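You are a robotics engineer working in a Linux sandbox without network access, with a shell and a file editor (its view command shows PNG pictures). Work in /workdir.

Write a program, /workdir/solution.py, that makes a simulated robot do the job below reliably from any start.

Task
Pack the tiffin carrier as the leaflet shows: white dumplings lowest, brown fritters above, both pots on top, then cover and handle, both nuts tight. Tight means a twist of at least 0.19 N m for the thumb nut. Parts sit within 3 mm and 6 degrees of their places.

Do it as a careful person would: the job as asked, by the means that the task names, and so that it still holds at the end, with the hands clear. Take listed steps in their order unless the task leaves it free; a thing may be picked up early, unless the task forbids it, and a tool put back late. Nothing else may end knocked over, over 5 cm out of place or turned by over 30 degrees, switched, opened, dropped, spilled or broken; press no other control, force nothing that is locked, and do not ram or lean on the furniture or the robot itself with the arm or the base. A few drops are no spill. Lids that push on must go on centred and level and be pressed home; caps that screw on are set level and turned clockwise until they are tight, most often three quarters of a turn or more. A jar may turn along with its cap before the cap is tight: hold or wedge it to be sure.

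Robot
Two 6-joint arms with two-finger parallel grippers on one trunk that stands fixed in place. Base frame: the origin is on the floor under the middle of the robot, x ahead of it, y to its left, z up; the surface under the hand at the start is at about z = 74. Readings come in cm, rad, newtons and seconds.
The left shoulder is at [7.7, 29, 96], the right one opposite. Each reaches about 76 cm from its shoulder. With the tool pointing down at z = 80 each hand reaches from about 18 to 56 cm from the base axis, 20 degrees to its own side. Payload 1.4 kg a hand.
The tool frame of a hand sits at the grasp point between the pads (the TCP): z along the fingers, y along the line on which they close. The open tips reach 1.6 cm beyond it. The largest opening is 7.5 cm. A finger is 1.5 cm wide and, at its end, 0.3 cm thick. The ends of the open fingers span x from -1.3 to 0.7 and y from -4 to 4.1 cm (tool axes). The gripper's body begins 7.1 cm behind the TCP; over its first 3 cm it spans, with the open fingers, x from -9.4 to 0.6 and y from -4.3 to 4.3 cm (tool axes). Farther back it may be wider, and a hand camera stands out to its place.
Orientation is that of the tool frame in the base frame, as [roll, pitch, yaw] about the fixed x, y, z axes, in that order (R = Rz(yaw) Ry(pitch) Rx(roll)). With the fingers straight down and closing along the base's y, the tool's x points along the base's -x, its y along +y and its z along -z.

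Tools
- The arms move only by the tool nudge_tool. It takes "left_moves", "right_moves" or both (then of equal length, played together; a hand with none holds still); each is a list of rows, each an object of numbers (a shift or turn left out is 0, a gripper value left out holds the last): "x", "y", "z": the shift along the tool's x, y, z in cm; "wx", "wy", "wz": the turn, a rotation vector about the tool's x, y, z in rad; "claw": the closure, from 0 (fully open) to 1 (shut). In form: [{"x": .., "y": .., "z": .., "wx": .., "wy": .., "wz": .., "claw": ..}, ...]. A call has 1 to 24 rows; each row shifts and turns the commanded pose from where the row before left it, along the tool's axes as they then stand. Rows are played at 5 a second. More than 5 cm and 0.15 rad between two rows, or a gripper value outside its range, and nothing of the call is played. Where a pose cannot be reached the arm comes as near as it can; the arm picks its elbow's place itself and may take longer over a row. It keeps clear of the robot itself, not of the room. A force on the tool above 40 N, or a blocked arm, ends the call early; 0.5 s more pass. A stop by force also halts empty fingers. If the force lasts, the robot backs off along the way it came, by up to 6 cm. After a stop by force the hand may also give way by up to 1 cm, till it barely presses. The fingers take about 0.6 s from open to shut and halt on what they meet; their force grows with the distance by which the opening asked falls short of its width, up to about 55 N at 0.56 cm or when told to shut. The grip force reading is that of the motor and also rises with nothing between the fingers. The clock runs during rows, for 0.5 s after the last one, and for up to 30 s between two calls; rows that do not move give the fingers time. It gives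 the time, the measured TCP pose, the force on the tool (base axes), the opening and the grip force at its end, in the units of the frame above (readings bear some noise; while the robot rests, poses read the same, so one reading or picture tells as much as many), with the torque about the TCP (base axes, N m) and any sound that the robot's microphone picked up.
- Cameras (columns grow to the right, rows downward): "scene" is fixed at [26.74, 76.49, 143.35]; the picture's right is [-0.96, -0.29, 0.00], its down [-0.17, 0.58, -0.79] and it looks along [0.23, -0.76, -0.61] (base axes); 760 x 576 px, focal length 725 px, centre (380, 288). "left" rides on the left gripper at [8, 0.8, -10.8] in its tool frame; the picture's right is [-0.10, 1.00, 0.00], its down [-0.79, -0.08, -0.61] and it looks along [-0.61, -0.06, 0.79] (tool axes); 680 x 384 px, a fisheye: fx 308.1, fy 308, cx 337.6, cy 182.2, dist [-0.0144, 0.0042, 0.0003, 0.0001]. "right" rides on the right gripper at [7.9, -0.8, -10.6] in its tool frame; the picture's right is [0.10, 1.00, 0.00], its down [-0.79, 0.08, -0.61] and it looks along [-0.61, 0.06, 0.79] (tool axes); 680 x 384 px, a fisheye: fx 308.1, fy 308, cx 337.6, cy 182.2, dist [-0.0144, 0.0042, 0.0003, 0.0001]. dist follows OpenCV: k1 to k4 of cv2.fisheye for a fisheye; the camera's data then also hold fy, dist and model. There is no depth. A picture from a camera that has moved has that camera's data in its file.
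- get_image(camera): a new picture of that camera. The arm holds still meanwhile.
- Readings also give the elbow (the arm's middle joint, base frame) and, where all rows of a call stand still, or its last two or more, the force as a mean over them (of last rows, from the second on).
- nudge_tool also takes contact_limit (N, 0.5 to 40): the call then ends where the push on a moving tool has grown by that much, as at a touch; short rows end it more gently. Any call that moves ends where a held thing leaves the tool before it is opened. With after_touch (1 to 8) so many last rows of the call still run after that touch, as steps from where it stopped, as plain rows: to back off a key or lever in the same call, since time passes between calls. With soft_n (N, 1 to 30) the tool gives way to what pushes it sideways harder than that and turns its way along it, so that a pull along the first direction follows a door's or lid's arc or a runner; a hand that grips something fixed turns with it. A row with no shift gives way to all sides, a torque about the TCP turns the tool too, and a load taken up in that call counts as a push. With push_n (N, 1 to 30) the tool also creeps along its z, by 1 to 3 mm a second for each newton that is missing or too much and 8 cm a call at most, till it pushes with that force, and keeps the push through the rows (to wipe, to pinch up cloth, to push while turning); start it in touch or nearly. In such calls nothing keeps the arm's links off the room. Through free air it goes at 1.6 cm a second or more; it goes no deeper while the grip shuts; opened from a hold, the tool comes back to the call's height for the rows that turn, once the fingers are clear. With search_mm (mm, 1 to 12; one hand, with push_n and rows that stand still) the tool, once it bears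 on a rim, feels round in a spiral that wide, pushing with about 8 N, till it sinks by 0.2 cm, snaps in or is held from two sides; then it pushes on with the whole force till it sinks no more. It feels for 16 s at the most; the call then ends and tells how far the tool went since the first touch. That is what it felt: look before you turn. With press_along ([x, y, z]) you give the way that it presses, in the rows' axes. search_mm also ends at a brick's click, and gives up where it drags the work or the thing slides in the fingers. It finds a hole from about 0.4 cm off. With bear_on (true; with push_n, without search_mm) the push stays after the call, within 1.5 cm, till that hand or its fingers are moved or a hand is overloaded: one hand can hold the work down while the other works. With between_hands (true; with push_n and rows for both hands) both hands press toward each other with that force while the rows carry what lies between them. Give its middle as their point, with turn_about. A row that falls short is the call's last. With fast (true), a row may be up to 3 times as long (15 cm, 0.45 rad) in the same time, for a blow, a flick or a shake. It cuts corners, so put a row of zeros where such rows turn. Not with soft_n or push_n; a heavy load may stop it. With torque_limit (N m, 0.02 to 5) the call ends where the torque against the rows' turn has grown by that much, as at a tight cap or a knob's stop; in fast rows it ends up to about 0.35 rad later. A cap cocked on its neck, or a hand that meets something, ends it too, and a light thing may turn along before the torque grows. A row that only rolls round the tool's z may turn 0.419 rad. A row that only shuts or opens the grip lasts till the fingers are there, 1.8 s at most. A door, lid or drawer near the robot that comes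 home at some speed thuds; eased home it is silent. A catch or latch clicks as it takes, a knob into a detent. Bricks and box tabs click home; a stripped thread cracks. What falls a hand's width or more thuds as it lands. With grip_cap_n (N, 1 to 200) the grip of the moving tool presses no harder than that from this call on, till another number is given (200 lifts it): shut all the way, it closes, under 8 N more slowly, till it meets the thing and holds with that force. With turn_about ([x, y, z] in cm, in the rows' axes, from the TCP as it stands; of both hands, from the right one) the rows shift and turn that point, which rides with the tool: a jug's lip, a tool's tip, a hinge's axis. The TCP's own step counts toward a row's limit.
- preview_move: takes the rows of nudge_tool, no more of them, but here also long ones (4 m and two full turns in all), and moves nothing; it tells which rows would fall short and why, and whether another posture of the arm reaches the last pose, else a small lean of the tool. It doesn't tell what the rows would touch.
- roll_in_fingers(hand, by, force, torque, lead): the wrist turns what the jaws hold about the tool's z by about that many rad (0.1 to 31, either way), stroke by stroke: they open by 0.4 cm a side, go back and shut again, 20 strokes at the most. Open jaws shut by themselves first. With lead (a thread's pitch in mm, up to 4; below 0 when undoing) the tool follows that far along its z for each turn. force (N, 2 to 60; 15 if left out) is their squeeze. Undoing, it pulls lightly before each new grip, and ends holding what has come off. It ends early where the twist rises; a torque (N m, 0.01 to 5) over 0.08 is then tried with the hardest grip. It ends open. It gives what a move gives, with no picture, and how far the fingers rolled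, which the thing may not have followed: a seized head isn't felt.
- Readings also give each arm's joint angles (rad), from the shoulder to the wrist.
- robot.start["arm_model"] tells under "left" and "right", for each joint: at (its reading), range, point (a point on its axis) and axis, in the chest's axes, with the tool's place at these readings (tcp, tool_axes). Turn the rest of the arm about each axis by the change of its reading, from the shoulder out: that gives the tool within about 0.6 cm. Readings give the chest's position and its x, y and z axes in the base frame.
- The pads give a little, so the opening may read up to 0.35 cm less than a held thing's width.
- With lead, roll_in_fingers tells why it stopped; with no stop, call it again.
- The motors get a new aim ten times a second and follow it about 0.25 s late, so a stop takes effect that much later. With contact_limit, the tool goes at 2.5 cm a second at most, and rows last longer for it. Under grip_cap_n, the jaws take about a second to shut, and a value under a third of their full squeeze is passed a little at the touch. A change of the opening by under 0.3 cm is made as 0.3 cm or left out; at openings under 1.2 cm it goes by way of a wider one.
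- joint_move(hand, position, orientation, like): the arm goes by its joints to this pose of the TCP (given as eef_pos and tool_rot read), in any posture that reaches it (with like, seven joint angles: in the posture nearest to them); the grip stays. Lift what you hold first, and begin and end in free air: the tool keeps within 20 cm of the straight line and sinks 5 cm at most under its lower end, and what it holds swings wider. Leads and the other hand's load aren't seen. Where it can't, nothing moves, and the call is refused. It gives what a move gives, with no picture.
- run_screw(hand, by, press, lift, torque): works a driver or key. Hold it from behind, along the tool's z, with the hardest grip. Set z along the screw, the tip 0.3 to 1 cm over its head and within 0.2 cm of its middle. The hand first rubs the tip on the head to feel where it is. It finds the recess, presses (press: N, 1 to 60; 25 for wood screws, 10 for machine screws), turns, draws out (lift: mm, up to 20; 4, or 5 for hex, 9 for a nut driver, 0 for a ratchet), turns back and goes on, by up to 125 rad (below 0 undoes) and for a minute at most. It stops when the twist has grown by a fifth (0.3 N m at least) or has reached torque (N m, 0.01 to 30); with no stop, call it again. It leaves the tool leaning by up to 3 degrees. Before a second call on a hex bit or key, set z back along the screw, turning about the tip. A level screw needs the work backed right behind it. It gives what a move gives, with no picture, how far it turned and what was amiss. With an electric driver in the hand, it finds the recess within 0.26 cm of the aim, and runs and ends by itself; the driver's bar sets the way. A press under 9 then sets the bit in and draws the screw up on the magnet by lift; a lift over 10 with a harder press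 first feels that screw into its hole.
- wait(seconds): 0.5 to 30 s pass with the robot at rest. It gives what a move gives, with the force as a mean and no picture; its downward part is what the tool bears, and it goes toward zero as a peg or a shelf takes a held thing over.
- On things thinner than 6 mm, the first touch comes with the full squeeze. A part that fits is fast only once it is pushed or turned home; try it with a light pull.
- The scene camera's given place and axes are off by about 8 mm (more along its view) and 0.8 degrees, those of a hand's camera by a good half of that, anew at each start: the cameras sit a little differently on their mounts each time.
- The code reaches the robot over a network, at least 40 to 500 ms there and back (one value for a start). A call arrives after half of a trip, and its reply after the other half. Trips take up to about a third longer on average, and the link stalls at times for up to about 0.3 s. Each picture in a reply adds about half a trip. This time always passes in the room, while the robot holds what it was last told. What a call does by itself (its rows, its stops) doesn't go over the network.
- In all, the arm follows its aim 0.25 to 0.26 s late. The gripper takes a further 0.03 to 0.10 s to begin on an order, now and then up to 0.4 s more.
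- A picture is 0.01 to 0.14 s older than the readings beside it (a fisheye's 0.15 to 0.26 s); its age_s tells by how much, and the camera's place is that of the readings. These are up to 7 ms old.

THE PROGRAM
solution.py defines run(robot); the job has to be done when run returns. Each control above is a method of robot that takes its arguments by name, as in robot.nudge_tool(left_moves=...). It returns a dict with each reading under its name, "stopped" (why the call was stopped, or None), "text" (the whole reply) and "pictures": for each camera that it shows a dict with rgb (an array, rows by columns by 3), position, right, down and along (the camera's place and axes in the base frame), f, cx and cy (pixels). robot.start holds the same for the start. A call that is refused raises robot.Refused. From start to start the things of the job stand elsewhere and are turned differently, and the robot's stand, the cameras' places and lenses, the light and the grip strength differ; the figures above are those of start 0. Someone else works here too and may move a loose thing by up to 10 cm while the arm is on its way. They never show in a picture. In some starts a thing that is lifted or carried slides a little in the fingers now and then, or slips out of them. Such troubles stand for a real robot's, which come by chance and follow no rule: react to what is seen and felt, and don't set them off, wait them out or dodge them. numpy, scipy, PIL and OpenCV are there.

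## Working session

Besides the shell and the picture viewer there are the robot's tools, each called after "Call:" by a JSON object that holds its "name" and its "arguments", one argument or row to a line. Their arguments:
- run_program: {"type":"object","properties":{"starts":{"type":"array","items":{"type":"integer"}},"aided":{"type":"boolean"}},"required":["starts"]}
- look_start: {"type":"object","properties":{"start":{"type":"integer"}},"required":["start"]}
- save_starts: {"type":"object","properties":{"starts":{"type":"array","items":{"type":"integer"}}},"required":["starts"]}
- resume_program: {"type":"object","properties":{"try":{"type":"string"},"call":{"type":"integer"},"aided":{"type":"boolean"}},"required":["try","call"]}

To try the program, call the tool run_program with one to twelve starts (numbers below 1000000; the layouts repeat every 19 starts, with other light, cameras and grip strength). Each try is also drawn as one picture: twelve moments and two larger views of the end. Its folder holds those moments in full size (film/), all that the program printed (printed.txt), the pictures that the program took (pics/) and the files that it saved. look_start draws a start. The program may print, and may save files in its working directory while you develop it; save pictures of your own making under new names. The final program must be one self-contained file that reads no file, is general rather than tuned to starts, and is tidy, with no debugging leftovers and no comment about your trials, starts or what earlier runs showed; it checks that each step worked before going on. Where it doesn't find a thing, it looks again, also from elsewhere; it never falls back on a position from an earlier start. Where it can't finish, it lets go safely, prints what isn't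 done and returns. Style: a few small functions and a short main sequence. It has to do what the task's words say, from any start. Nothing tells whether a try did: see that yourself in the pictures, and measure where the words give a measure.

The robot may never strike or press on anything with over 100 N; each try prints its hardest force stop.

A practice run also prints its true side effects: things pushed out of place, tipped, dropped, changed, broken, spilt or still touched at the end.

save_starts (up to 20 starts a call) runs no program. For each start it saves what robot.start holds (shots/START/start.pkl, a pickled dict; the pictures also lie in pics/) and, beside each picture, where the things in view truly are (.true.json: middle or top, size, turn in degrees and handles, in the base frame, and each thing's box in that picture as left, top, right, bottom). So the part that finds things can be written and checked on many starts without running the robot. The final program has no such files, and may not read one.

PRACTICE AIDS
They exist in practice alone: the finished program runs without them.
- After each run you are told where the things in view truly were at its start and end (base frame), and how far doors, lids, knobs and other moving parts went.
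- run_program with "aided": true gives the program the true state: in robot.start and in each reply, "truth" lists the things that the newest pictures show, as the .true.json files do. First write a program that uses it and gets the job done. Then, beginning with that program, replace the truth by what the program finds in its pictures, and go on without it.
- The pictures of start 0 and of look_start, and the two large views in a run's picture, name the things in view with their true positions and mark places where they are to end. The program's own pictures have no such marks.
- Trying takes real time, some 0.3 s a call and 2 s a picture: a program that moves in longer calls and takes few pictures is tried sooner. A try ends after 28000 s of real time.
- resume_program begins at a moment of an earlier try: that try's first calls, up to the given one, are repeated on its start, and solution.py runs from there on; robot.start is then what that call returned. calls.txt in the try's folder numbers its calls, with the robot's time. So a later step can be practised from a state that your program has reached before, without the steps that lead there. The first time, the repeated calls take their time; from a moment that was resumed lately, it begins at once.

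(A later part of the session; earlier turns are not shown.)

```bash
cd /workdir && cat src/i_nuts.py src/z_exp.py tmp/lib.py tmp/x17.py tmp/x16.py tmp/x15.py tmp/dev.py tmp/fake.py tmp/t44.py
```

```text
# ---------------------------------------------------------------- the nuts

LUG = 15.83     # height of the handle's lugs over the carrier's foot
PITCH = 0.08


def round_about(p, degrees):
    return pose(p, yawed(degrees)) @ pose(-p)


def sweep(scene, arm, hand, nut, limit=1.0):
    """The widest range of headings through which hand(heading) can be turned round a nut."""
    points = scene.obstacles(nut)
    high = points[points[:, 2] > scene.carrier.T[2, 3] + LUG + 0.3]
    radial, runs = arm.heading(hand(0)[:3, 3]), [[]]
    for heading in radial + np.arange(-64, 65, 4):
        T = hand(heading)
        if strain(arm, T) < limit and min(hand_room(arm, T, points) - 0.5, hand_room(arm, T, high, 3.7)) > 0.8:
            runs[-1].append(heading)
        else:
            runs.append([])
    run = max(runs, key=len) or [radial]
    return run[0], run[-1]


def start_nut(scene, nut, x):
    """Slides the held nut onto the tip of the rod at x."""
    arm, carrier = scene.right, scene.carrier

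    def hand(height, heading):
        T = inv(nut.local)
        return pose(apply(carrier.T, [x, 0, TIPS + height]), yawed(heading - bearing(T[:3, 2]))) @ T

    def height():
        print('   nut at',(apply(inv(carrier.T), nut.T[:3, 3])-[x,0,TIPS]).round(2),'lag',np.degrees(arm.lag).round(1))
        return apply(inv(carrier.T), nut.T[:3, 3])[2] - TIPS

    heading = np.mean(sweep(scene, arm, lambda heading: hand(1, heading), nut))
    print('   start heading',heading)
    travel(scene, arm, moved(hand(2, heading), -2 * toward(heading)))
    for attempt in range(3):
        arm.line(hand(1.2, heading))
        arm.settle(hand(0.9, heading), 0.2, 2, 0.3)
        view = arm.look()
        refit(nut, [view], [0.1, 0.1, 0.1, 2, 2, 0.1])
        sight_rods(scene, [view], 0.15)
        arm.line(hand(0.4, heading), lag=arm.lag)
        arm.settle(hand(0.25, heading), 0.06, 6, 0.1)
        height()
        arm.line(hand(-0.3, heading), lag=arm.lag + arm.push(1), pace=0.2)
        for radius in (0.12, 0.25):
            if height() > -0.45:
                wiggle(arm, hand(-0.5, heading), nut.T[:3, 3], radius, arm.push(1))
        if height() < -0.4:
            arm.look()
            return let_go(scene, arm, nut, carrier)
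    raise Trouble("the nut does not go onto the rod")


def turn_nut(scene, nut, turns, force, torque):
    """Turns a nut clockwise, stroke by stroke; tells whether it came to take the torque."""
    axis = np.r_[nut.T[:2, 3], scene.carrier.T[2, 3] + LUG]

    def hand(heading, lean):
        return pose(axis, yawed(heading)) @ pose([0.2, 0, 0]) @ round_grip(0.7, lean)

    options = [(arm, lean, *sweep(scene, arm, lambda heading: hand(heading, lean), nut, 0.7))
               for arm in (scene.left, scene.right) for lean in range(40, 73, 8)]
    arm, lean, low, high = max(options, key=lambda o: o[3] - o[2])
    print('   strokes',arm.side,lean,low,high)
    make_way(scene, arm, hand(high, lean))
    arm.open(3.7)
    travel(scene, arm, moved(hand(high, lean), 3 * UP))
    refit(nut, [arm.look()], [0.3, 0.3, 0.3, 0.5, 0.5, 0.1])
    axis[:2] = nut.T[:2, 3]
    lower(arm, hand(high, lean))
    tight = False
    for k in range(int(np.ceil(360 * turns / (high - low)))):
        if k:
            arm.line(*[hand(h, lean) for h in np.linspace(bearing(arm.T[:3, 2]), high, 9)[1:]])
            arm.settle(hand(high, lean), 0.25, 2, 0.1)
        if k%4==3 or DENSE:
            nut.put(pose(np.r_[axis[:2],nut.T[2,3]]),nut.holder); refit(nut,[arm.look()],[.1,.1,.15,.5,.5,.1],0); print('   gap',nut.T[2,3]-axis[2])
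        arm.shut(force)
        A = arm.T
        axis[:2] -= A[:2, 1] * (A[:3, 1] @ (axis + UP - A[:3, 3]))
        try:
            arm.line(*[round_about(axis, a) @ A for a in np.linspace(0, low - high, 9)[1:]], lag=arm.push(0.5), torque_limit=torque)
        except Trouble:
            tight = True
        B = arm.T
        r=arm.reply; print(arm.robot.n,k,axis,'turned',round(bearing(A[:3,2])-bearing(B[:3,2]),1),'F',r[arm.side+'_wrist_force'],'M',r[arm.side+'_ft_torque'],'g',r[arm.side+'_finger_force'],arm.width,np.degrees(arm.lag).round(1))
        if tight:
            return arm
        planes = np.array([A[:3, 1], B[:3, 1]])
        axis[:2] += 0.7 * np.linalg.solve(planes[:, :2], (planes * (np.array([A[:3, 3], B[:3, 3]]) - axis - UP)).sum(1))
        arm.open(3.7)
    nut.put(pose(np.r_[axis[:2], nut.T[2, 3]]), nut.holder)
    arm.line(moved(arm.T, 3.5 * UP))
    return tight

import pickle, sys, os, time
np.set_printoptions(precision=2,suppress=True,linewidth=160)
LOG=[]
class Spy:
    def __init__(s,robot): s.r=robot; s.start=robot.start; s.Refused=robot.Refused; s.truth={}; s.n=0; s.cmd={}; s.prev=robot.start; s.tr=open('trace.txt','w'); s.note(robot.start)
    def note(s,r):
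        s.last=r.get('truth') or []
    def __getattr__(s,k):
        def f(**kw):
            r=getattr(s.r,k)(**kw); s.n+=1; s.note(r)
            if k=='nudge_tool':
                for side in ('left','right'):
                    if side+'_moves' in kw:
                        C=s.cmd.get(side); C=read_pose(s.prev if 'left_eef_pos' in s.prev else r,side) if C is None else C
                        for w in kw[side+'_moves']: C=C@step(np.array([w.get(a,0.) for a in('x','y','z','wx','wy','wz')]))
                        if r.get('stopped'): C=read_pose(r,side)
                        s.cmd[side]=C; P=read_pose(r,side)
                        print(s.n,'/'.join(sys._getframe(i).f_code.co_name for i in (3,4)),side[0],len(kw[side+'_moves']),P[:3,3],'lag',P[:3,3]-C[:3,3],np.degrees(rotvec(P[:3,:3]@C[:3,:3].T)).round(1),'F',r[side+'_wrist_force'],'M',r[side+'_ft_torque'],'w',r[side+'_gripper_width'],r[side+'_finger_force'],file=s.tr,flush=True)
            if k=='joint_move':
                side=kw['hand']; C=pose(kw['position'],Rotation.from_euler('xyz',kw['orientation']).as_matrix()); s.cmd[side]=C; P=read_pose(r,side)
                print(s.n,'anchor',side[0],P[:3,3],'lag',P[:3,3]-C[:3,3],np.degrees(rotvec(P[:3,:3]@C[:3,:3].T)).round(1),'t',r['t'],file=s.tr,flush=True)
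            if 'left_eef_pos' in r: s.prev=r
            if r.get('stopped'): print('   STOP',s.n,r['stopped'])
            for l in r.get('text','').split('\n'):
                if l and not l.startswith(('t:','left_','right_','chest','right joints','left joints')) and k!='get_image': print('   ',s.n,l[:300])
            return r
        return f
def setup(robot,s=0):
    sys.stdout=open('out.txt','w')
    spy=Spy(robot); now=robot.start
    spy.start=pickle.load(open(f'/workdir/shots/{s}/start.pkl','rb'))
    L,R=Arm(spy,'left'),Arm(spy,'right')
    E=pickle.load(open(f'/workdir/tmp/err{s}.pkl','rb'))
    for A in (L,R):
        A.chain.errors=E[A.side]; A.chain.level=E['level']
        A.take(now if 'left_eef_pos' in now else robot.wait(seconds=.5)); A.aimed=A.q
    return spy,L,R
KN={'four':FOUR,'two-':TWO,'rice':DUMPLING,'unni':FRITTER,'chut':POT,'carrier c':COVER,'carry':HANDLE,'tiff':CARRIER,'thumb':NUT}
def true_things(s):
    import json
    T={}
    for c in ['scene','left','right']:
        for t in json.load(open(f'/workdir/shots/{s%19}/pics/000_{c}.true.json'))['things']: T[(t['name'],tuple(t['centre']))]=t
    return [Thing([v for n,v in KN.items() if t['name'].startswith(n)][0],pose(t['centre'],yawed(t['yaw']))@pose([0,0,-t['size'][2]/2])) for t in T.values()]
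_look=Arm.look
def look(A):
    v=_look(A); v.tag=sys._getframe(1).f_code.co_name; v.truth=A.robot.last; v.side=A.side; LOG.append(v)
    print('snap',len(LOG)-1,'call',A.robot.n,v.tag,A.side,A.T[:3,3],'w',A.width,[(t['name'][:9],t['centre'],t['yaw'],t['tilt']) for t in v.truth if any(k in t['name'] for k in SHOW) and norm(np.array(t['centre'])-A.T[:3,3])<NEAR])
    return v
Arm.look=look; SHOW=['']; NEAR=13; FOCUS=['']
def keep(scene,name='scene.pkl'):
    T=scene.things; code=lambda h: None if h is None else h.side if isinstance(h,Arm) else T.index(h)
    pickle.dump([[(t.kind.name,t.local,code(t.holder)) for t in T],[(A.aimed,A.swing,(A.chain.mass,A.chain.centre)) for A in (scene.left,scene.right)]],open(name,'wb')); scene.left.robot.wait(seconds=.5); print('KEPT',name,'at call',scene.left.robot.n)
def scene_of(L,R,name=None):
    sc=Scene.__new__(Scene); sc.left,sc.right,sc.leaflet=L,R,np.zeros((0,3)); K={k.name:k for k in KN.values()}
    if name:
        D,E=pickle.load(open('/workdir/runs/'+name,'rb'))
        for A,e in zip((L,R),E): A.aimed,A.swing,(A.chain.mass,A.chain.centre)=e; L.robot.cmd[A.side]=A.chain.fk(A.aimed)
        sc.things=[Thing(K[n],T) for n,T,h in D]
        for t,(n,T,h) in zip(sc.things,D): t.holder=None if h is None else getattr(sc,h) if isinstance(h,str) else sc.things[h]
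    else: sc.things=true_things(START)
    sc.carrier=[t for t in sc.things if t.kind is CARRIER][0]; return sc
def state(A,tag='',T=None):
    r=A.reply; s=A.side
    print(A.robot.n,tag,'at',A.T[:3,3],'' if T is None else ('miss',(A.T[:3,3]-T[:3,3]).round(2).tolist(),np.degrees(rotvec(A.T[:3,:3]@T[:3,:3].T)).round(1).tolist()),'F',r[s+'_wrist_force'],'M',r[s+'_ft_torque'],'w',A.width,r[s+'_finger_force'])
def finish():
    pickle.dump([v.__dict__|{'chain':v.chain.__dict__,'tones':None,'mask':None} for v in LOG],open('views.pkl','wb')); sys.stdout.close(); sys.stdout=sys.__stdout__
def run(robot):
    so=sys.stdout
    try: main(*setup(robot,START))
    except Exception:
        import traceback; traceback.print_exc(file=sys.stdout)
    finish(); sys.stdout=so
START=0
def lugged(sc,part,seat):
    study_rods(sc); L,R=sc.left,sc.right; kind=part.kind; top=TIPS-kind.under+1-seat; t0=time.time()
    put=thread_costs(sc,part,seat)
    both_=put+grip_costs(R,kind,part.T,sc.obstacles(part),gape(kind))
    if np.isfinite(both_.min()):
        print('direct',both_.min(),best(both_));  pick(sc,R,part,kind.grips[best(both_)])
    else:
        c,G,H,M=meeting(sc,kind,grip_costs(L,kind,part.T,sc.obstacles(part),gape(kind)),put); print('meet',c,G[:3,3],H[:3,3],M[:3,3],bearing(M[:3,0]),np.degrees(np.arccos(-G[2,2])),np.degrees(np.arccos(-H[2,2])),time.time()-t0)
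        pick(sc,L,part,G); travel(sc,L,M@inv(part.local)); check_hold(L,part); pick(sc,R,part,H); park(sc,L)
    thread(sc,part,seat)

def loose(sc,part,tier,well):
    L,R=sc.left,sc.right; kind=part.kind; t0=time.time()
    get=grip_costs(R,kind,part.T,sc.obstacles(part),gape(kind))
    get=get+alike(kind,nest_costs(sc,part,tier.T@pose(well))[0])
    print('loose',kind.name,part.T[:3,3],get.min(),best(get),time.time()-t0)
    pick(sc,R,part,kind.grips[best(get)]); nest(sc,part,tier,well)
def balls(sc,kind,tier):
    wells=sorted([np.array([x,y,.55]) for x in(-2.47,2.47) for y in(-2.47,2.47)],key=lambda w:-norm(apply(tier.T,w)-sc.right.chain.base))
    for w in wells:
        loose(sc,min([t for t in sc.things if t.kind is kind and not t.holder],key=lambda t:t.T[0,3]),tier,w)
def free(sc,kind): return min([t for t in sc.things if t.kind is kind and not t.holder],key=lambda t:t.T[0,3])

def gaze(arm,target,heading,elevation,dist):
    """hand pose whose camera looks at a target"""
    R_=aim(heading,53-elevation); cam=arm.chain.camera
    return pose(target,R_)@pose(-apply(cam,[0,0,dist]))
def wrench(A):
    """force along tool y, and torque about vertical, from wrist lags"""
    T,P,X=A.chain.links(A.q); tau=A.lag*Chain.STIFFNESS
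    J=np.c_[np.cross(X,T[:3,3]-P)@T[:3,1]/100,X@UP][4:]
    return np.linalg.solve(J,tau[4:]).round(3)
STATIONS = [(27, 32, 100, 0, 0, 0), (27, 8, 100, 0, 0, 0), (42, 32, 100, 12, 0, 0), (52, 32, 100, 25, 0, 0), (42, 8, 100, 15, 0, 0),
            (50, 10, 98, 30, -10, 0), (52, 0, 98, 45, 0, 0), (55, 5, 98, 60, 25, 0), (50, 5, 98, 40, -30, 0),
            (50, 10, 99, 30, 0, 90), (55, 0, 99, 55, 0, 60), (55, 0, 99, 55, 0, -60), (50, 10, 99, 30, 0, -90)]
def run(robot):
    so=sys.stdout; sys.stdout=open('out.txt','w')
    spy=Spy(robot); sc=Scene(spy); raw=[]
    SHOW[:]=['thumb']
    for arm,sg in ((sc.right,-1),(sc.left,1)):
        o=sc.other(arm); o.go(o.at([24, 1.45 * o.chain.base[1], 100], 15))
        for x,y,z,lean,turn,roll in STATIONS:
            try: arm.go(arm.at([x,sg*y-5,z],lean,sg*turn,roll))
            except Trouble as e: print('TROUBLE',e)
            v=arm.look(); raw.append(dict(side=arm.side,bent=v.bent,opening=v.opening,truth=v.truth,pic=dict(rgb=v.rgb,f=v.f,cx=v.centre[0],cy=v.centre[1],dist=v.k)))
    st={k:v for k,v in robot.start.items()}
    pickle.dump((st,raw),open('survey.pkl','wb')); print('t',arm.reply['t'],spy.n)
    sys.stdout.close(); sys.stdout=so

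def main(robot,L,R):
    def st(t,r=None):
        r=r or R.reply; R.take(r); print(t,r['t'],r['right_eef_pos'],r['right_tool_rot'],np.degrees(R.lag).round(2))
    T=R.at([50,-25,92],50); R.go(T); R.rest(); st('start')
    for k in range(8): r=robot.nudge_tool(right_moves=[{'z':0.004,'wz':.0004}]*24)
    st('tiny',r)
    for k in range(8): r=robot.nudge_tool(right_moves=[{'z':-0.004,'wz':-.0004}]*24)
    st('tiny back',r)
    def hand(h): return pose([60,-25,92],yawed(h))@round_grip(.5,64)
    R.go(hand(0))
    for k in range(8):
        R.line(*[hand(h) for h in np.linspace(0,50,5)[1:]]); R.line(*[hand(h) for h in np.linspace(50,-40,9)[1:]]); R.line(*[hand(h) for h in np.linspace(-40,0,5)[1:]]); st('loop')
    def sync():
        C=R.chain.fk(R.aimed); q=R.aimed
        r=robot.joint_move(hand='right',position=C[:3,3].tolist(),orientation=Rotation.from_matrix(C[:3,:3]).as_euler('xyz').tolist(),like=[q[0],q[1],0,*q[2:]]); st('sync',r); print(C[:3,3])
    sync()
    R.line(*[hand(h) for h in np.linspace(0,50,5)[1:]]); R.line(*[hand(h) for h in np.linspace(50,-40,9)[1:]]); R.line(*[hand(h) for h in np.linspace(-40,0,5)[1:]]); st('loop')
    robot.nudge_tool(right_moves=[{'z':-2,'wy':.05}]); sync()
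    R.line(*[hand(h) for h in np.linspace(0,50,5)[1:]]); R.line(*[hand(h) for h in np.linspace(50,-40,9)[1:]]); R.line(*[hand(h) for h in np.linspace(-40,0,5)[1:]]); st('loop')
    R.aimed=R.motors(R.at([30,-35,100],20)); sync(); st('wait',robot.wait(seconds=1))
    R.aimed=R.motors(R.at([50,-5,95],50)); sync(); st('wait',robot.wait(seconds=1))

SHOW=['tiffin','carrying','thumb']; NEAR=25; DENSE=0
def main(robot,L,R):
    global DENSE
    sc=scene_of(L,R,'037_start0/s10.pkl'); C=sc.carrier; A,B=[t for t in sc.things if t.kind is NUT]
    B.put(C.T@pose([-ROD,0,LUG+.64]),C); A.put(C.T@pose([ROD,0,LUG+.2]),C)
    turn_nut(sc,B,5.6,30,.3); keep(sc,'s11.pkl')
    arm=turn_nut(sc,A,4,30,.2)
    arm.look(); keep(sc,'s12.pkl')
    arm.shut(200); T=arm.T; h0=bearing(T[:3,2]); axis=A.T[:3,3]
    for a in range(3,min(60,int(h0+15)),3):
        arm.line(round_about(axis,-a)@T); r=robot.wait(seconds=.5); arm.take(r)
        print(a,round(h0-bearing(arm.T[:3,2]),1),arm.T[:3,3]-(round_about(axis,-a)@T)[:3,3],r['right_wrist_force'],r['right_ft_torque'],np.degrees(arm.lag).round(1),wrench(arm))
        if a%9==0: arm.look()
import sys,pickle,json,glob,os,time
for _f in sorted(glob.glob('/workdir/src/[a-y]_*.py')): exec(compile(open(_f).read(),_f,'exec'))
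from scipy.optimize import least_squares
np.set_printoptions(precision=2,suppress=True,linewidth=160)
def truth(s):
    T={}
    for c in ['scene','left','right']:
        for t in json.load(open(f'/workdir/shots/{s%19}/pics/000_{c}.true.json'))['things']:
            T[(t['name'],tuple(t['centre']))]=t
    return list(T.values())
def start(s): return pickle.load(open(f'/workdir/shots/{s}/start.pkl','rb'))
def circ(r,n=48,z=0):
    a=np.linspace(0,2*np.pi,n,endpoint=False); return np.c_[r*np.cos(a),r*np.sin(a),np.full(n,z)]
def dots(m,uv,col=(0,255,255),s=1,o=(0,0),r=0):
    for u in np.atleast_2d(uv):
        if np.isfinite(u).all() and abs(u).max()<5000: cv2.circle(m,(int(round((u[0]-o[0]+.5)*s-.5)),int(round((u[1]-o[1]+.5)*s-.5))),r,col,-1)
def sheet(t,cols,name='tmp/sheet.png'):
    h=max(a.shape[0] for a in t); w=max(a.shape[1] for a in t)
    t=[cv2.copyMakeBorder(a if a.ndim==3 else cv2.cvtColor(a,cv2.COLOR_GRAY2BGR),0,h-a.shape[0],0,w-a.shape[1],0) for a in t]
    while len(t)%cols: t.append(t[0]*0)
    cv2.imwrite('/workdir/'+name,np.vstack([np.hstack(t[i:i+cols]) for i in range(0,len(t),cols)]))
def label(m,s): cv2.putText(m,str(s),(4,16),0,.55,(0,255,255),1); return m
def oldviews(run,s,chains=None):
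    log=pickle.load(open(run+'/log.pkl','rb')); st=start(s)
    chains=chains or {k:Chain(st,k) for k in('left','right')}; V=[]; last={}
    for l in log:
        if l['cam']=='scene': continue
        c=chains[l['side']]; q=c.ik(l['T'],l['q']); q=l['q'] if q is None else q
        b=q+c.sag(q); b[0]-=np.clip(q[0]-last.get(l['side'],c.at[0]),-c.PLAY,c.PLAY); last[l['side']]=q[0]
        v=View(l['pic'],c,b,l['width']); v.log=l; V.append(v)
    return chains,V
def retone(v):
    lab = cv2.cvtColor(cv2.GaussianBlur(v.rgb.astype(np.float32) / 255, (0, 0), 0.6), cv2.COLOR_RGB2Lab)
    v.tones = np.dstack([lab[..., 0], 1.5 * cv2.GaussianBlur(lab[..., 1:], (0, 0), 0.6)])
    if not hasattr(v.chain,'level'): v.chain.level=np.eye(4)
    v.chain.mass,v.chain.centre=0,np.zeros(3)
    v.mask=v.clear(); return v
def ortho(v,T,w,h,res,grid=1.0,g=0.8):
    a,b=np.meshgrid(np.arange(-w/2,w/2,res),np.arange(h/2,-h/2,-res))
    px=v.pixel(apply(T,np.stack([a,b,0*a],-1))).astype(np.float32)
    m=cv2.remap((255*(v.rgb[...,::-1]/255.)**g).astype(np.uint8),px,None,cv2.INTER_CUBIC)
    if grid:
      for x in np.arange(-int(w/2),w/2,grid):
        for y in np.arange(-int(h/2),h/2,grid): cv2.circle(m,(int(round((x+w/2)/res)),int(round((h/2-y)/res))),1 if (x%5 or y%5) else 2,(0,0,255),-1)
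    return m
def views(run):
    out=[]; chains={}
    for d in pickle.load(open(run+'/views.pkl','rb')):
        v=View.__new__(View); v.__dict__.update(d)
        if v.side not in chains: c=chains[v.side]=Chain.__new__(Chain); c.__dict__.update(d['chain'])
        v.chain=chains[v.side]; out.append(retone(v))
    return out
def bgr(v,g=0.8): return np.ascontiguousarray((255*(v.rgb[...,::-1]/255.)**g).astype(np.uint8))
SURV=[0,2,3,5,6,8,11,12,13,14,16,18]
def survey_views(s,run='042'):
    st,raw=pickle.load(open(f'/workdir/runs/{run}_start{s}/survey.pkl','rb'))
    ch={k:Chain(st,k) for k in('left','right')}; V=[]
    for r in raw: v=View(r['pic'],ch[r['side']],r['bent'],r['opening']); v.side=r['side']; v.truth=r['truth']; V.append(v)
    return ch,V
def calibrated(s):
    ch,V=survey_views(s); E,S,P=pickle.load(open(f'/workdir/tmp/cal/{s}.pkl','rb'))
    for k in ch: ch[k].errors=E[k]; ch[k].level=E.get('level',np.eye(4))
    for v,x in zip(V,S): v.slack=x; v.update()
    return ch,V,P
def all_truth(s,V):
    T={(t['name'],tuple(t['centre'])):t for t in truth(s)}
    for v in V:
        for t in v.truth:
            if not any(k[0]==t['name'] and norm(np.array(k[1])-t['centre'])<.5 for k in T): T[(t['name'],tuple(t['centre']))]=t
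    return list(T.values())
LIB=LIB2=1; exec(open('tmp/t20.py').read())
class Fake:
    def __init__(s,st): s.start=st; s.n=0; s.rows=0; s.hook=None
def fake_play(A,angles,pace):
    for a,b in zip([A.aimed]+angles,angles):
        for q in np.linspace(a,b,3)[1:]:
            A.q=q+A.chain.droop(q); A.swing=A.q[0]
            if HOOK: HOOK(A)
    A.aimed=angles[-1]
HOOK=None
Arm.play=fake_play
def _open(A,w): A.width=w
Arm.open=_open; Arm.shut=lambda A,f:None; Arm.look=lambda A:None
refit=lambda *a,**k:None
def check_hold(arm,part): arm.width=part.kind.width
sight_rods=lambda *a,**k:True
exec(open('tmp/t40.py').read().split("if __name__")[0])
import io,contextlib
KN={'four':FOUR,'two-':TWO,'rice':DUMPLING,'unni':FRITTER,'chut':POT,'carrier c':COVER,'carry':HANDLE,'tiff':CARRIER,'thumb':NUT}
for s in eval(sys.argv[1]):
    ch,V,P=calibrated(s); white(ch,V,P); TR=truth(s); t0=time.time()
    sc=Scene.__new__(Scene); buf=io.StringIO()
    with contextlib.redirect_stdout(buf):
        sc.carrier=max(sightings(V,CARRIER,4,TABLE),key=lambda f:f[0])[1]; sc.things=[sc.carrier]
        take_stock(sc,V); sc.floor=floor_map([v for v in V if v.T[2,2]<-.45])
    open(f'tmp/cal/{s}.txt','w').write(buf.getvalue())
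    c=[t for t in TR if t['name'].startswith('tiff')][0]; off=np.r_[sc.carrier.T[:2,3]-c['centre'][:2],0]; out=[]
    for t in sorted(sc.things[1:],key=lambda t:t.kind.name):
        if t.kind is NUT: out.append(f"nut{apply(t.T,[0,0,.8]).round(1)} t{tilt(t.T):.0f}>{bearing(t.T[:3,2]):.0f}"); continue
        tr=min([k for k in TR if KN[[n for n in KN if k['name'].startswith(n)][0]] is t.kind],key=lambda k:norm(k['centre']-t.T[:3,3]))
        d=apply(t.T,[0,0,tr['size'][2]/2])-off-tr['centre']; dy=wrap(bearing(t.T[:3,0])-tr['yaw'],180) if t.kind.lugged else 0; dt=tilt(t.T)-tr['tilt'] if t.kind.outline is not ball_outline else 0
        if norm(d)>.35 or abs(dy)>3 or abs(dt)>3: out.append(f"{t.kind.name[:5]}{t.T[:2,3].round()} d{d.round(1)} y{dy:.0f} t{dt:.0f}")
    print(s,len(sc.things),f'{time.time()-t0:.0f}s',' | '.join(out))
    pickle.dump(([(t.kind.name,t.T) for t in sc.things],sc.floor),open(f'tmp/cal/{s}_things.pkl','wb'))
```

View /workdir/start0/pics/000_scene.png

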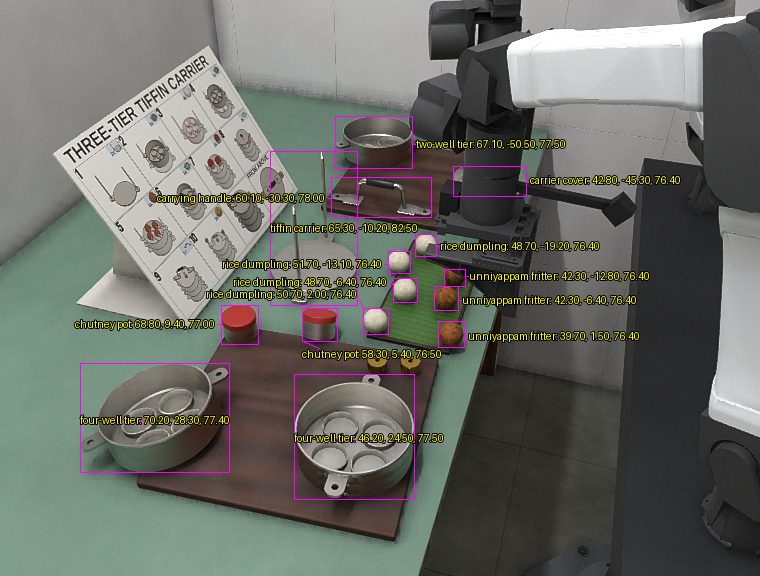

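```bash
cd /workdir && cat tmp/t40.py tmp/tune.py tmp/vs.py tmp/vz.py; ls runs | tail -20; ls runs/041_start0 | head; tail -50 runs/041_start0/out.txt; du -sh runs; df -h /workdir | tail -1
```

```text
exec(open('tmp/dev.py').read())
def white(ch,V,P):
    for side in ch:
        paper=[]
        for v in V:
            if v.side!=side: continue
            px=v.pixel(P+[0,.6,0]); ok=sample(v.mask,px[None])[0]>0
            if ok.sum()>100:
                c_=sample(v.rgb,px[None])[0][ok].astype(float); paper.append(np.median(c_[c_.sum(1)>np.percentile(c_.sum(1),70)],0))
        ch[side].white=np.median(paper,0).astype(np.float32)
if __name__=='__main__' and len(sys.argv)>1:
 for s in eval(sys.argv[1]):
    ch,V,P=calibrated(s); white(ch,V,P); TR=truth(s)
    if s in (6,8):
        for c in ch.values(): c.level=np.eye(4)
        for v in V: v.update()
    V=[v for v in V if v.T[2,2]<-.45]; t0=time.time(); out=[]
    for name,kind,z,yaws,n,ap in (('tiff',CARRIER,.6,[90],1,6),('four two-',FOUR,4.5,[0],3,6),('carrier c',COVER,.5,[0],1,6),('carry',HANDLE,.45,range(0,180,6),1,4)):
        sc,yw=by_edges(V,kind,z,yaws); tr=np.array([t['centre'][:2] for t in TR if any(t['name'].startswith(k) for k in (name.split() if 'four' in name else [name]))])
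        out.append(name+' '+' '.join(f"{sc[k]:.2f}{'*' if norm(tr-GRID[k]).min()<4 else ''}" for k in peaks(sc,ap,n+2)))
    for name,z,r,col,sp,n in (('rice',1.3,1.75,(.03,.08),(.06,.06),4),('unni',1.3,1.75,(.46,.53),(.1,.15),4),('chut',3.2,2.4,(.85,.02),(.3,.15),2),('nut',1,1.2,(.15,.7),(.1,.3),2)):
        sc=by_colour(V,z,r,col,sp); tr=np.array([t['centre'][:2] for t in TR if t['name'].startswith(name)]+[[0,0]])
        out.append(name+' '+' '.join(f"{sc[k]:.2f}{'*' if norm(tr-GRID[k]).min()<4 else ''}"+(str(GRID[k].round().astype(int)) if name=='nut' else '') for k in peaks(sc,2.5,n+2)))
    print(s,len(V),f'{time.time()-t0:.1f}s',' | '.join(out))
exec(open('tmp/dev.py').read())
def tune(shape,dims,groups,reaches=(5,3,2,2,1.5),free=None,quiet=False):
    """groups: list of [T,[views]]; dims dict; shape(eye,**dims)."""
    keys=list(free if free is not None else dims); dims=dict(dims)
    for r in reaches:
        obs=[]
        for g,(T,vs) in enumerate(groups):
            for v in vs:
                if not hasattr(v,'mask') or v.mask is None: v.mask=v.clear()
                eye=apply(inv(T),v.T[:3,3]); o=shape(eye,**dims)
                if not len(o): continue
                P=apply(T,o[:,:3]); at,n,off,w=edges(v,P,o[:,3:6]@T[:3,:3].T,o[:,6],r)
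                ok=(sample(v.mask,at[None])[0]>0)&(w>1.5)
                if ok.sum()<4: continue
                cols=np.zeros((len(o),len(keys)+6*len(groups)))
                for j,k in enumerate(keys):
                    o2=shape(eye,**{**dims,k:dims[k]+1e-5})
                    if len(o2)==len(o): cols[:,j]=((v.pixel(apply(T,o2[:,:3]))-at)*n).sum(1)/1e-5
                for j in range(6): cols[:,len(keys)+6*g+j]=((v.pixel(apply(T@step(np.eye(6)[j]*1e-5),o[:,:3]))-at)*n).sum(1)/1e-5
                obs.append((cols[ok],off[ok]))
        J=np.concatenate([o[0] for o in obs]); y=np.concatenate([o[1] for o in obs]); x=np.zeros(J.shape[1])
        for _ in range(10):
            w=1/(1+((y-J@x)/(r/4))**2); A=J.T@(J*w[:,None])+np.eye(len(x))*3; x=np.linalg.solve(A,J.T@(w*y))
        for j,k in enumerate(keys): dims[k]+=x[j]
        for g in range(len(groups)): groups[g][0]=groups[g][0]@step(x[len(keys)+6*g:][:6])
    sd=np.sqrt(np.diag(np.linalg.inv(A)))*.5
    if not quiet: print({k:(round(float(dims[k]),3),round(float(s),3)) for k,s in zip(keys,sd)},'med',np.median(abs(y-J@x)).round(2),len(y))
    return dims
def show(shape,T,v,s=3,pad=15,size=None,**dims):
    o=shape(apply(inv(T),v.T[:3,3]),**dims); px=v.pixel(apply(T,o[:,:3]))
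    a=np.clip(px.min(0)-pad,0,None).astype(int); b=np.clip(px.max(0)+pad,0,[680,384]).astype(int)
    if (b-a).min()<4: return np.zeros((10,10,3),np.uint8)
    if size: s=min(size[0]/(b-a)[0],size[1]/(b-a)[1])
    m=cv2.resize(bgr(v)[a[1]:b[1],a[0]:b[0]],None,fx=s,fy=s,interpolation=cv2.INTER_CUBIC); dots(m,px,s=s,o=a,r=1); return np.ascontiguousarray(m[::-1,::-1])
def old():
    ch,V,W,X,P=pickle.load(open('tmp/cal0.pkl','rb')); return [retone(v) for v in V+W+X]
def close(A,p,d=32,e=.3): return [v for v in A if norm(v.T[:3,3]-p)<d and unit(v.T[:3,3]-p)[2]>e and sample(v.clear(),v.pixel(np.array(p,float))[None,None])[0,0]]
exec(open('tmp/dev.py').read())
V=views(sys.argv[1]); idx=eval(sys.argv[2]); cols=int(sys.argv[3]) if len(sys.argv)>3 else 2
sheet([label(np.ascontiguousarray(bgr(V[i])[::-1,::-1]),f'{i} {V[i].tag}') for i in idx],cols)
exec(open('tmp/dev.py').read())
V=views(sys.argv[1]); idx=eval(sys.argv[2]); cols=int(sys.argv[3]); t=[]
for i in idx:
    v=V[i]; c=v.pixel(apply(v.hand,[.6,0,1.4])).round().astype(int); w=int(sys.argv[4]) if len(sys.argv)>4 else 50
    t.append(label(cv2.resize(bgr(v,.7)[max(0,c[1]-int(1.3*w)):c[1]+int(.8*w),c[0]-w:c[0]+w][::-1,::-1],(300,315),interpolation=cv2.INTER_CUBIC),i))
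sheet(t,cols)
034_start0
035_start0
036_start0
037_start0
038_start0
039_start0
040_start0
041_start0
042_start0
042_start11
042_start12
042_start13
042_start14
042_start16
042_start18
042_start2
042_start3
042_start5
042_start6
042_start8
calls.txt
film
film.png
out.txt
pics
printed.txt
s11.pkl
s12.pkl
solution.py
trace.txt
79 11 [64.18 -1.89 89.78] turned 79.2 F [-2.1, -0.1, 1.6] M [0.05, 0.18, 0.11] g 26.8 2.59 [-0.   0.7 -1.3  2.  -1.1 -0.7]
84 12 [64.12 -1.86 89.78] turned 79.9 F [-7.4, 1.6, -0.2] M [-0.09, -0.08, 0.06] g 26.1 2.56 [-0.   0.4 -0.3  0.9 -0.5 -0.4]
89 13 [64.01 -1.86 89.78] turned 79.4 F [9.0, -3.9, 0.5] M [0.1, 0.26, 0.14] g 26.5 2.59 [-0.   0.4 -0.1  0.9 -0.9 -0.3]
94 14 [64.02 -1.8  89.78] turned 79.5 F [-14.0, 3.8, -0.3] M [-0.06, -0.17, 0.14] g 26.6 2.56 [ 0.1  0.5 -0.6  1.2 -0.7 -0.4]
snap 4 call 99 turn_nut left [63.34 -1.92 91.54] w 3.65 [('tiffin ca', [64.6, -10.3, 82.5], -85.0, 0), ('carrying ', [64.7, -10.3, 92.2], 95.0, 0), ('thumb nut', [65.3, -18.6, 90.9], -146.0, 0)]
   refit nut [64.05 -1.82 90.13] by [ 0.05 -0.01 -0.07  0.02 -0.17  0.  ] 0.42
   gap 0.3515076951162257
101 15 [63.99 -1.81 89.78] turned 79.1 F [-7.4, 0.9, -0.2] M [-0.1, -0.01, 0.07] g 26.3 2.59 [-0.1  0.7 -1.   1.7 -1.2 -0.7]
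106 16 [63.96 -1.79 89.78] turned 79.5 F [-7.7, 1.7, 0.6] M [-0.09, -0.09, 0.08] g 25.9 2.59 [-0.   0.4 -0.3  0.9 -0.9 -0.2]
111 17 [63.94 -1.83 89.78] turned 79.6 F [-13.8, 4.1, 0.1] M [-0.16, -0.15, 0.15] g 26.0 2.53 [ 0.1  0.2 -0.1  1.  -0.6 -0.3]
115 18 [63.98 -1.8  89.78] turned 79.1 F [-2.2, -0.7, 0.4] M [-0.09, -0.01, 0.15] g 26.2 2.59 [-0.1  0.8 -1.1  1.7 -1.1 -0.5]
snap 5 call 120 turn_nut left [63.31 -1.86 91.79] w 3.68 [('tiffin ca', [64.6, -10.2, 82.5], -85.0, 0), ('carrying ', [64.7, -10.2, 92.2], 95.0, 0), ('thumb nut', [65.3, -18.5, 90.9], -145.0, 0)]
   refit nut [64.02 -1.77 90.04] by [ 0.05  0.03 -0.09 -0.06 -0.23 -0.  ] 0.45
   gap 0.2573551060202419
122 19 [63.96 -1.73 89.78] turned 79.6 F [-10.8, 2.8, 0.4] M [-0.05, -0.14, 0.09] g 26.5 2.59 [-0.   0.4 -0.5  1.1 -0.7 -0.4]
127 20 [63.87 -1.63 89.78] turned 79.3 F [-6.6, 2.1, 0.2] M [-0.1, -0.1, 0.06] g 26.6 2.56 [-0.1  0.5 -0.7  1.6 -1.  -0.8]
132 21 [63.83 -1.68 89.78] turned 79.1 F [10.4, -5.1, 0.6] M [0.07, 0.08, 0.12] g 26.1 2.59 [ 0.   0.6 -0.6  1.2 -1.1 -0.5]
137 22 [63.86 -1.69 89.78] turned 79.3 F [-11.4, 2.8, -0.4] M [-0.13, -0.01, 0.15] g 25.3 2.56 [ 0.   0.6 -1.   1.9 -0.9 -0.5]
snap 6 call 143 turn_nut left [63.19 -1.74 91.87] w 3.65 [('tiffin ca', [64.6, -10.0, 82.5], -84.0, 0), ('carrying ', [64.7, -10.1, 92.2], 96.0, 0), ('thumb nut', [65.4, -18.4, 90.9], -145.0, 0)]
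   refit nut [63.9  -1.67 89.94] by [ 0.05  0.02 -0.1  -0.02 -0.19 -0.  ] 0.48
   gap 0.15982836464787908
145 23 [63.84 -1.61 89.78] turned 79.2 F [-0.5, -0.5, 0.1] M [-0.02, 0.0, 0.04] g 27.1 2.56 [-0.1  0.6 -0.5  1.2 -1.1 -0.4]
150 24 [63.8  -1.6  89.78] turned 79.3 F [-8.8, 3.7, 0.0] M [0.04, 0.0, 0.11] g 26.4 2.59 [ 0.   0.6 -0.9  1.7 -0.9 -0.7]
155 25 [63.78 -1.58 89.78] turned 79.3 F [-6.9, 1.7, 0.7] M [0.11, 0.03, 0.08] g 26.5 2.56 [ 0.   0.6 -1.1  1.9 -0.9 -0.8]
KEPT s11.pkl at call 158
   strokes right 56 -21.577354651859245 62.422645348140755
snap 7 call 163 turn_nut right [ 64.61 -19.96  95.09] w 3.68 [('tiffin ca', [64.5, -10.0, 82.5], -83.0, 0), ('carrying ', [64.6, -10.0, 92.2], 97.0, 0)]
   refit nut [ 65.17 -18.98  90.19] by [-0.27  0.28  0.21 -0.18 -0.51  0.  ] 0.68
170 0 [ 65.18 -18.99  89.78] turned 82.3 F [-6.8, -1.9, 0.6] M [0.09, -0.08, 0.07] g 25.6 2.59 [-0.5  0.6 -0.4  0.1  1.6  0. ]
174 1 [ 65.41 -18.68  89.78] turned 83.0 F [-0.5, 0.2, 1.1] M [-0.03, 0.02, 0.05] g 27.1 2.56 [-0.2  0.5 -0.5  0.5  1.1  0.1]
179 2 [ 65.5  -18.6   89.78] turned 83.1 F [-14.0, -4.3, -0.6] M [0.06, -0.17, 0.14] g 27.1 2.56 [-0.1  0.5 -0.3  0.4  1.1  0. ]
snap 8 call 184 turn_nut right [ 65.32 -19.14  91.98] w 3.65 [('tiffin ca', [64.5, -10.0, 82.5], -83.0, 0), ('carrying ', [64.6, -10.1, 92.2], 97.0, 0)]
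   refit nut [ 65.56 -18.53  89.95] by [ 0.04  0.   -0.23 -0.01  0.05 -0.  ] 0.68
   gap 0.17388526351484757
186 3 [ 65.57 -18.56  89.78] turned 83.0 F [-3.4, -2.0, 0.2] M [0.01, -0.03, 0.1] g 27.2 2.59 [-0.2  0.7 -1.   1.4  1.   0.6]
190 4 [ 65.57 -18.49  89.78] turned 83.4 F [-10.7, -3.4, -0.6] M [0.06, -0.05, 0.11] g 25.3 2.59 [-0.4  0.5 -0.7  1.   0.6  0.2]
194 5 [ 65.61 -18.38  89.78] turned 83.5 F [-1.4, -0.6, -1.2] M [-0.04, -0.13, 0.05] g 27.0 2.53 [-0.1  0.5 -0.5  0.7  0.7  0.1]
199 6 [ 65.62 -18.4   89.78] turned 83.2 F [-7.2, -3.2, -1.2] M [0.02, -0.13, 0.13] g 25.8 2.56 [ 0.1  0.4 -0.4  0.6  1.1  0.1]
snap 9 call 205 turn_nut right [ 65.3  -18.91  91.85] w 3.74 [('tiffin ca', [64.5, -10.0, 82.5], -83.0, 0), ('carrying ', [64.6, -10.1, 92.2], 97.0, 0)]
   refit nut [ 65.67 -18.42  89.88] by [ 0.06 -0.   -0.07 -0.05  0.02  0.  ] 0.77
   gap 0.10437760547702624
   STOP 207 stopped in row 14 (right hand): the torque grew by the amount asked; the commanded pose is now the measured one
    207 stopped in row 14 (right hand): the torque grew by the amount asked; the commanded pose is now the measured one
207 7 [ 65.6  -18.41  89.78] turned 65.3 F [2.7, 0.7, 0.3] M [0.04, -0.02, -0.02] g 26.9 2.59 [0. 0. 0. 0. 0. 0.]
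snap 10 call 209 main right [ 65.02 -18.32  91.59] w 2.59 [('tiffin ca', [64.5, -10.0, 82.5], -83.0, 0), ('carrying ', [64.6, -10.1, 92.2], 97.0, 0), ('thumb nut', [65.5, -18.4, 90.7], -68.0, 0)]
KEPT s12.pkl at call 210
3 1.6 [-0.06  0.05  0.02] [-1.2, -1.1, -0.2] [0.05, 0.01, 0.15] [ 0.2  0.4 -0.9  1.   1.2  1. ] [ 0.34 -0.32]
6 4.3 [-0.05  0.02  0.02] [-0.3, -1.5, 0.1] [-0.03, 0.04, 0.17] [ 0.3  0.5 -1.   1.   1.6  1.3] [ 0.39 -0.4 ]
9 7.3 [-0.08  0.08  0.  ] [-4.2, -1.6, 0.2] [0.06, -0.1, 0.23] [ 0.2  0.6 -1.1  1.2  1.5  1.3] [ 0.44 -0.39]
snap 11 call 220 main right [ 64.97 -18.13  91.59] w 2.56 [('tiffin ca', [64.5, -10.0, 82.5], -83.0, 0), ('carrying ', [64.6, -10.1, 92.2], 97.0, 0), ('thumb nut', [65.5, -18.4, 90.7], -75.0, 0)]
1.3G	runs
/dev/vda        252G  2.9G   79G   4% /
```

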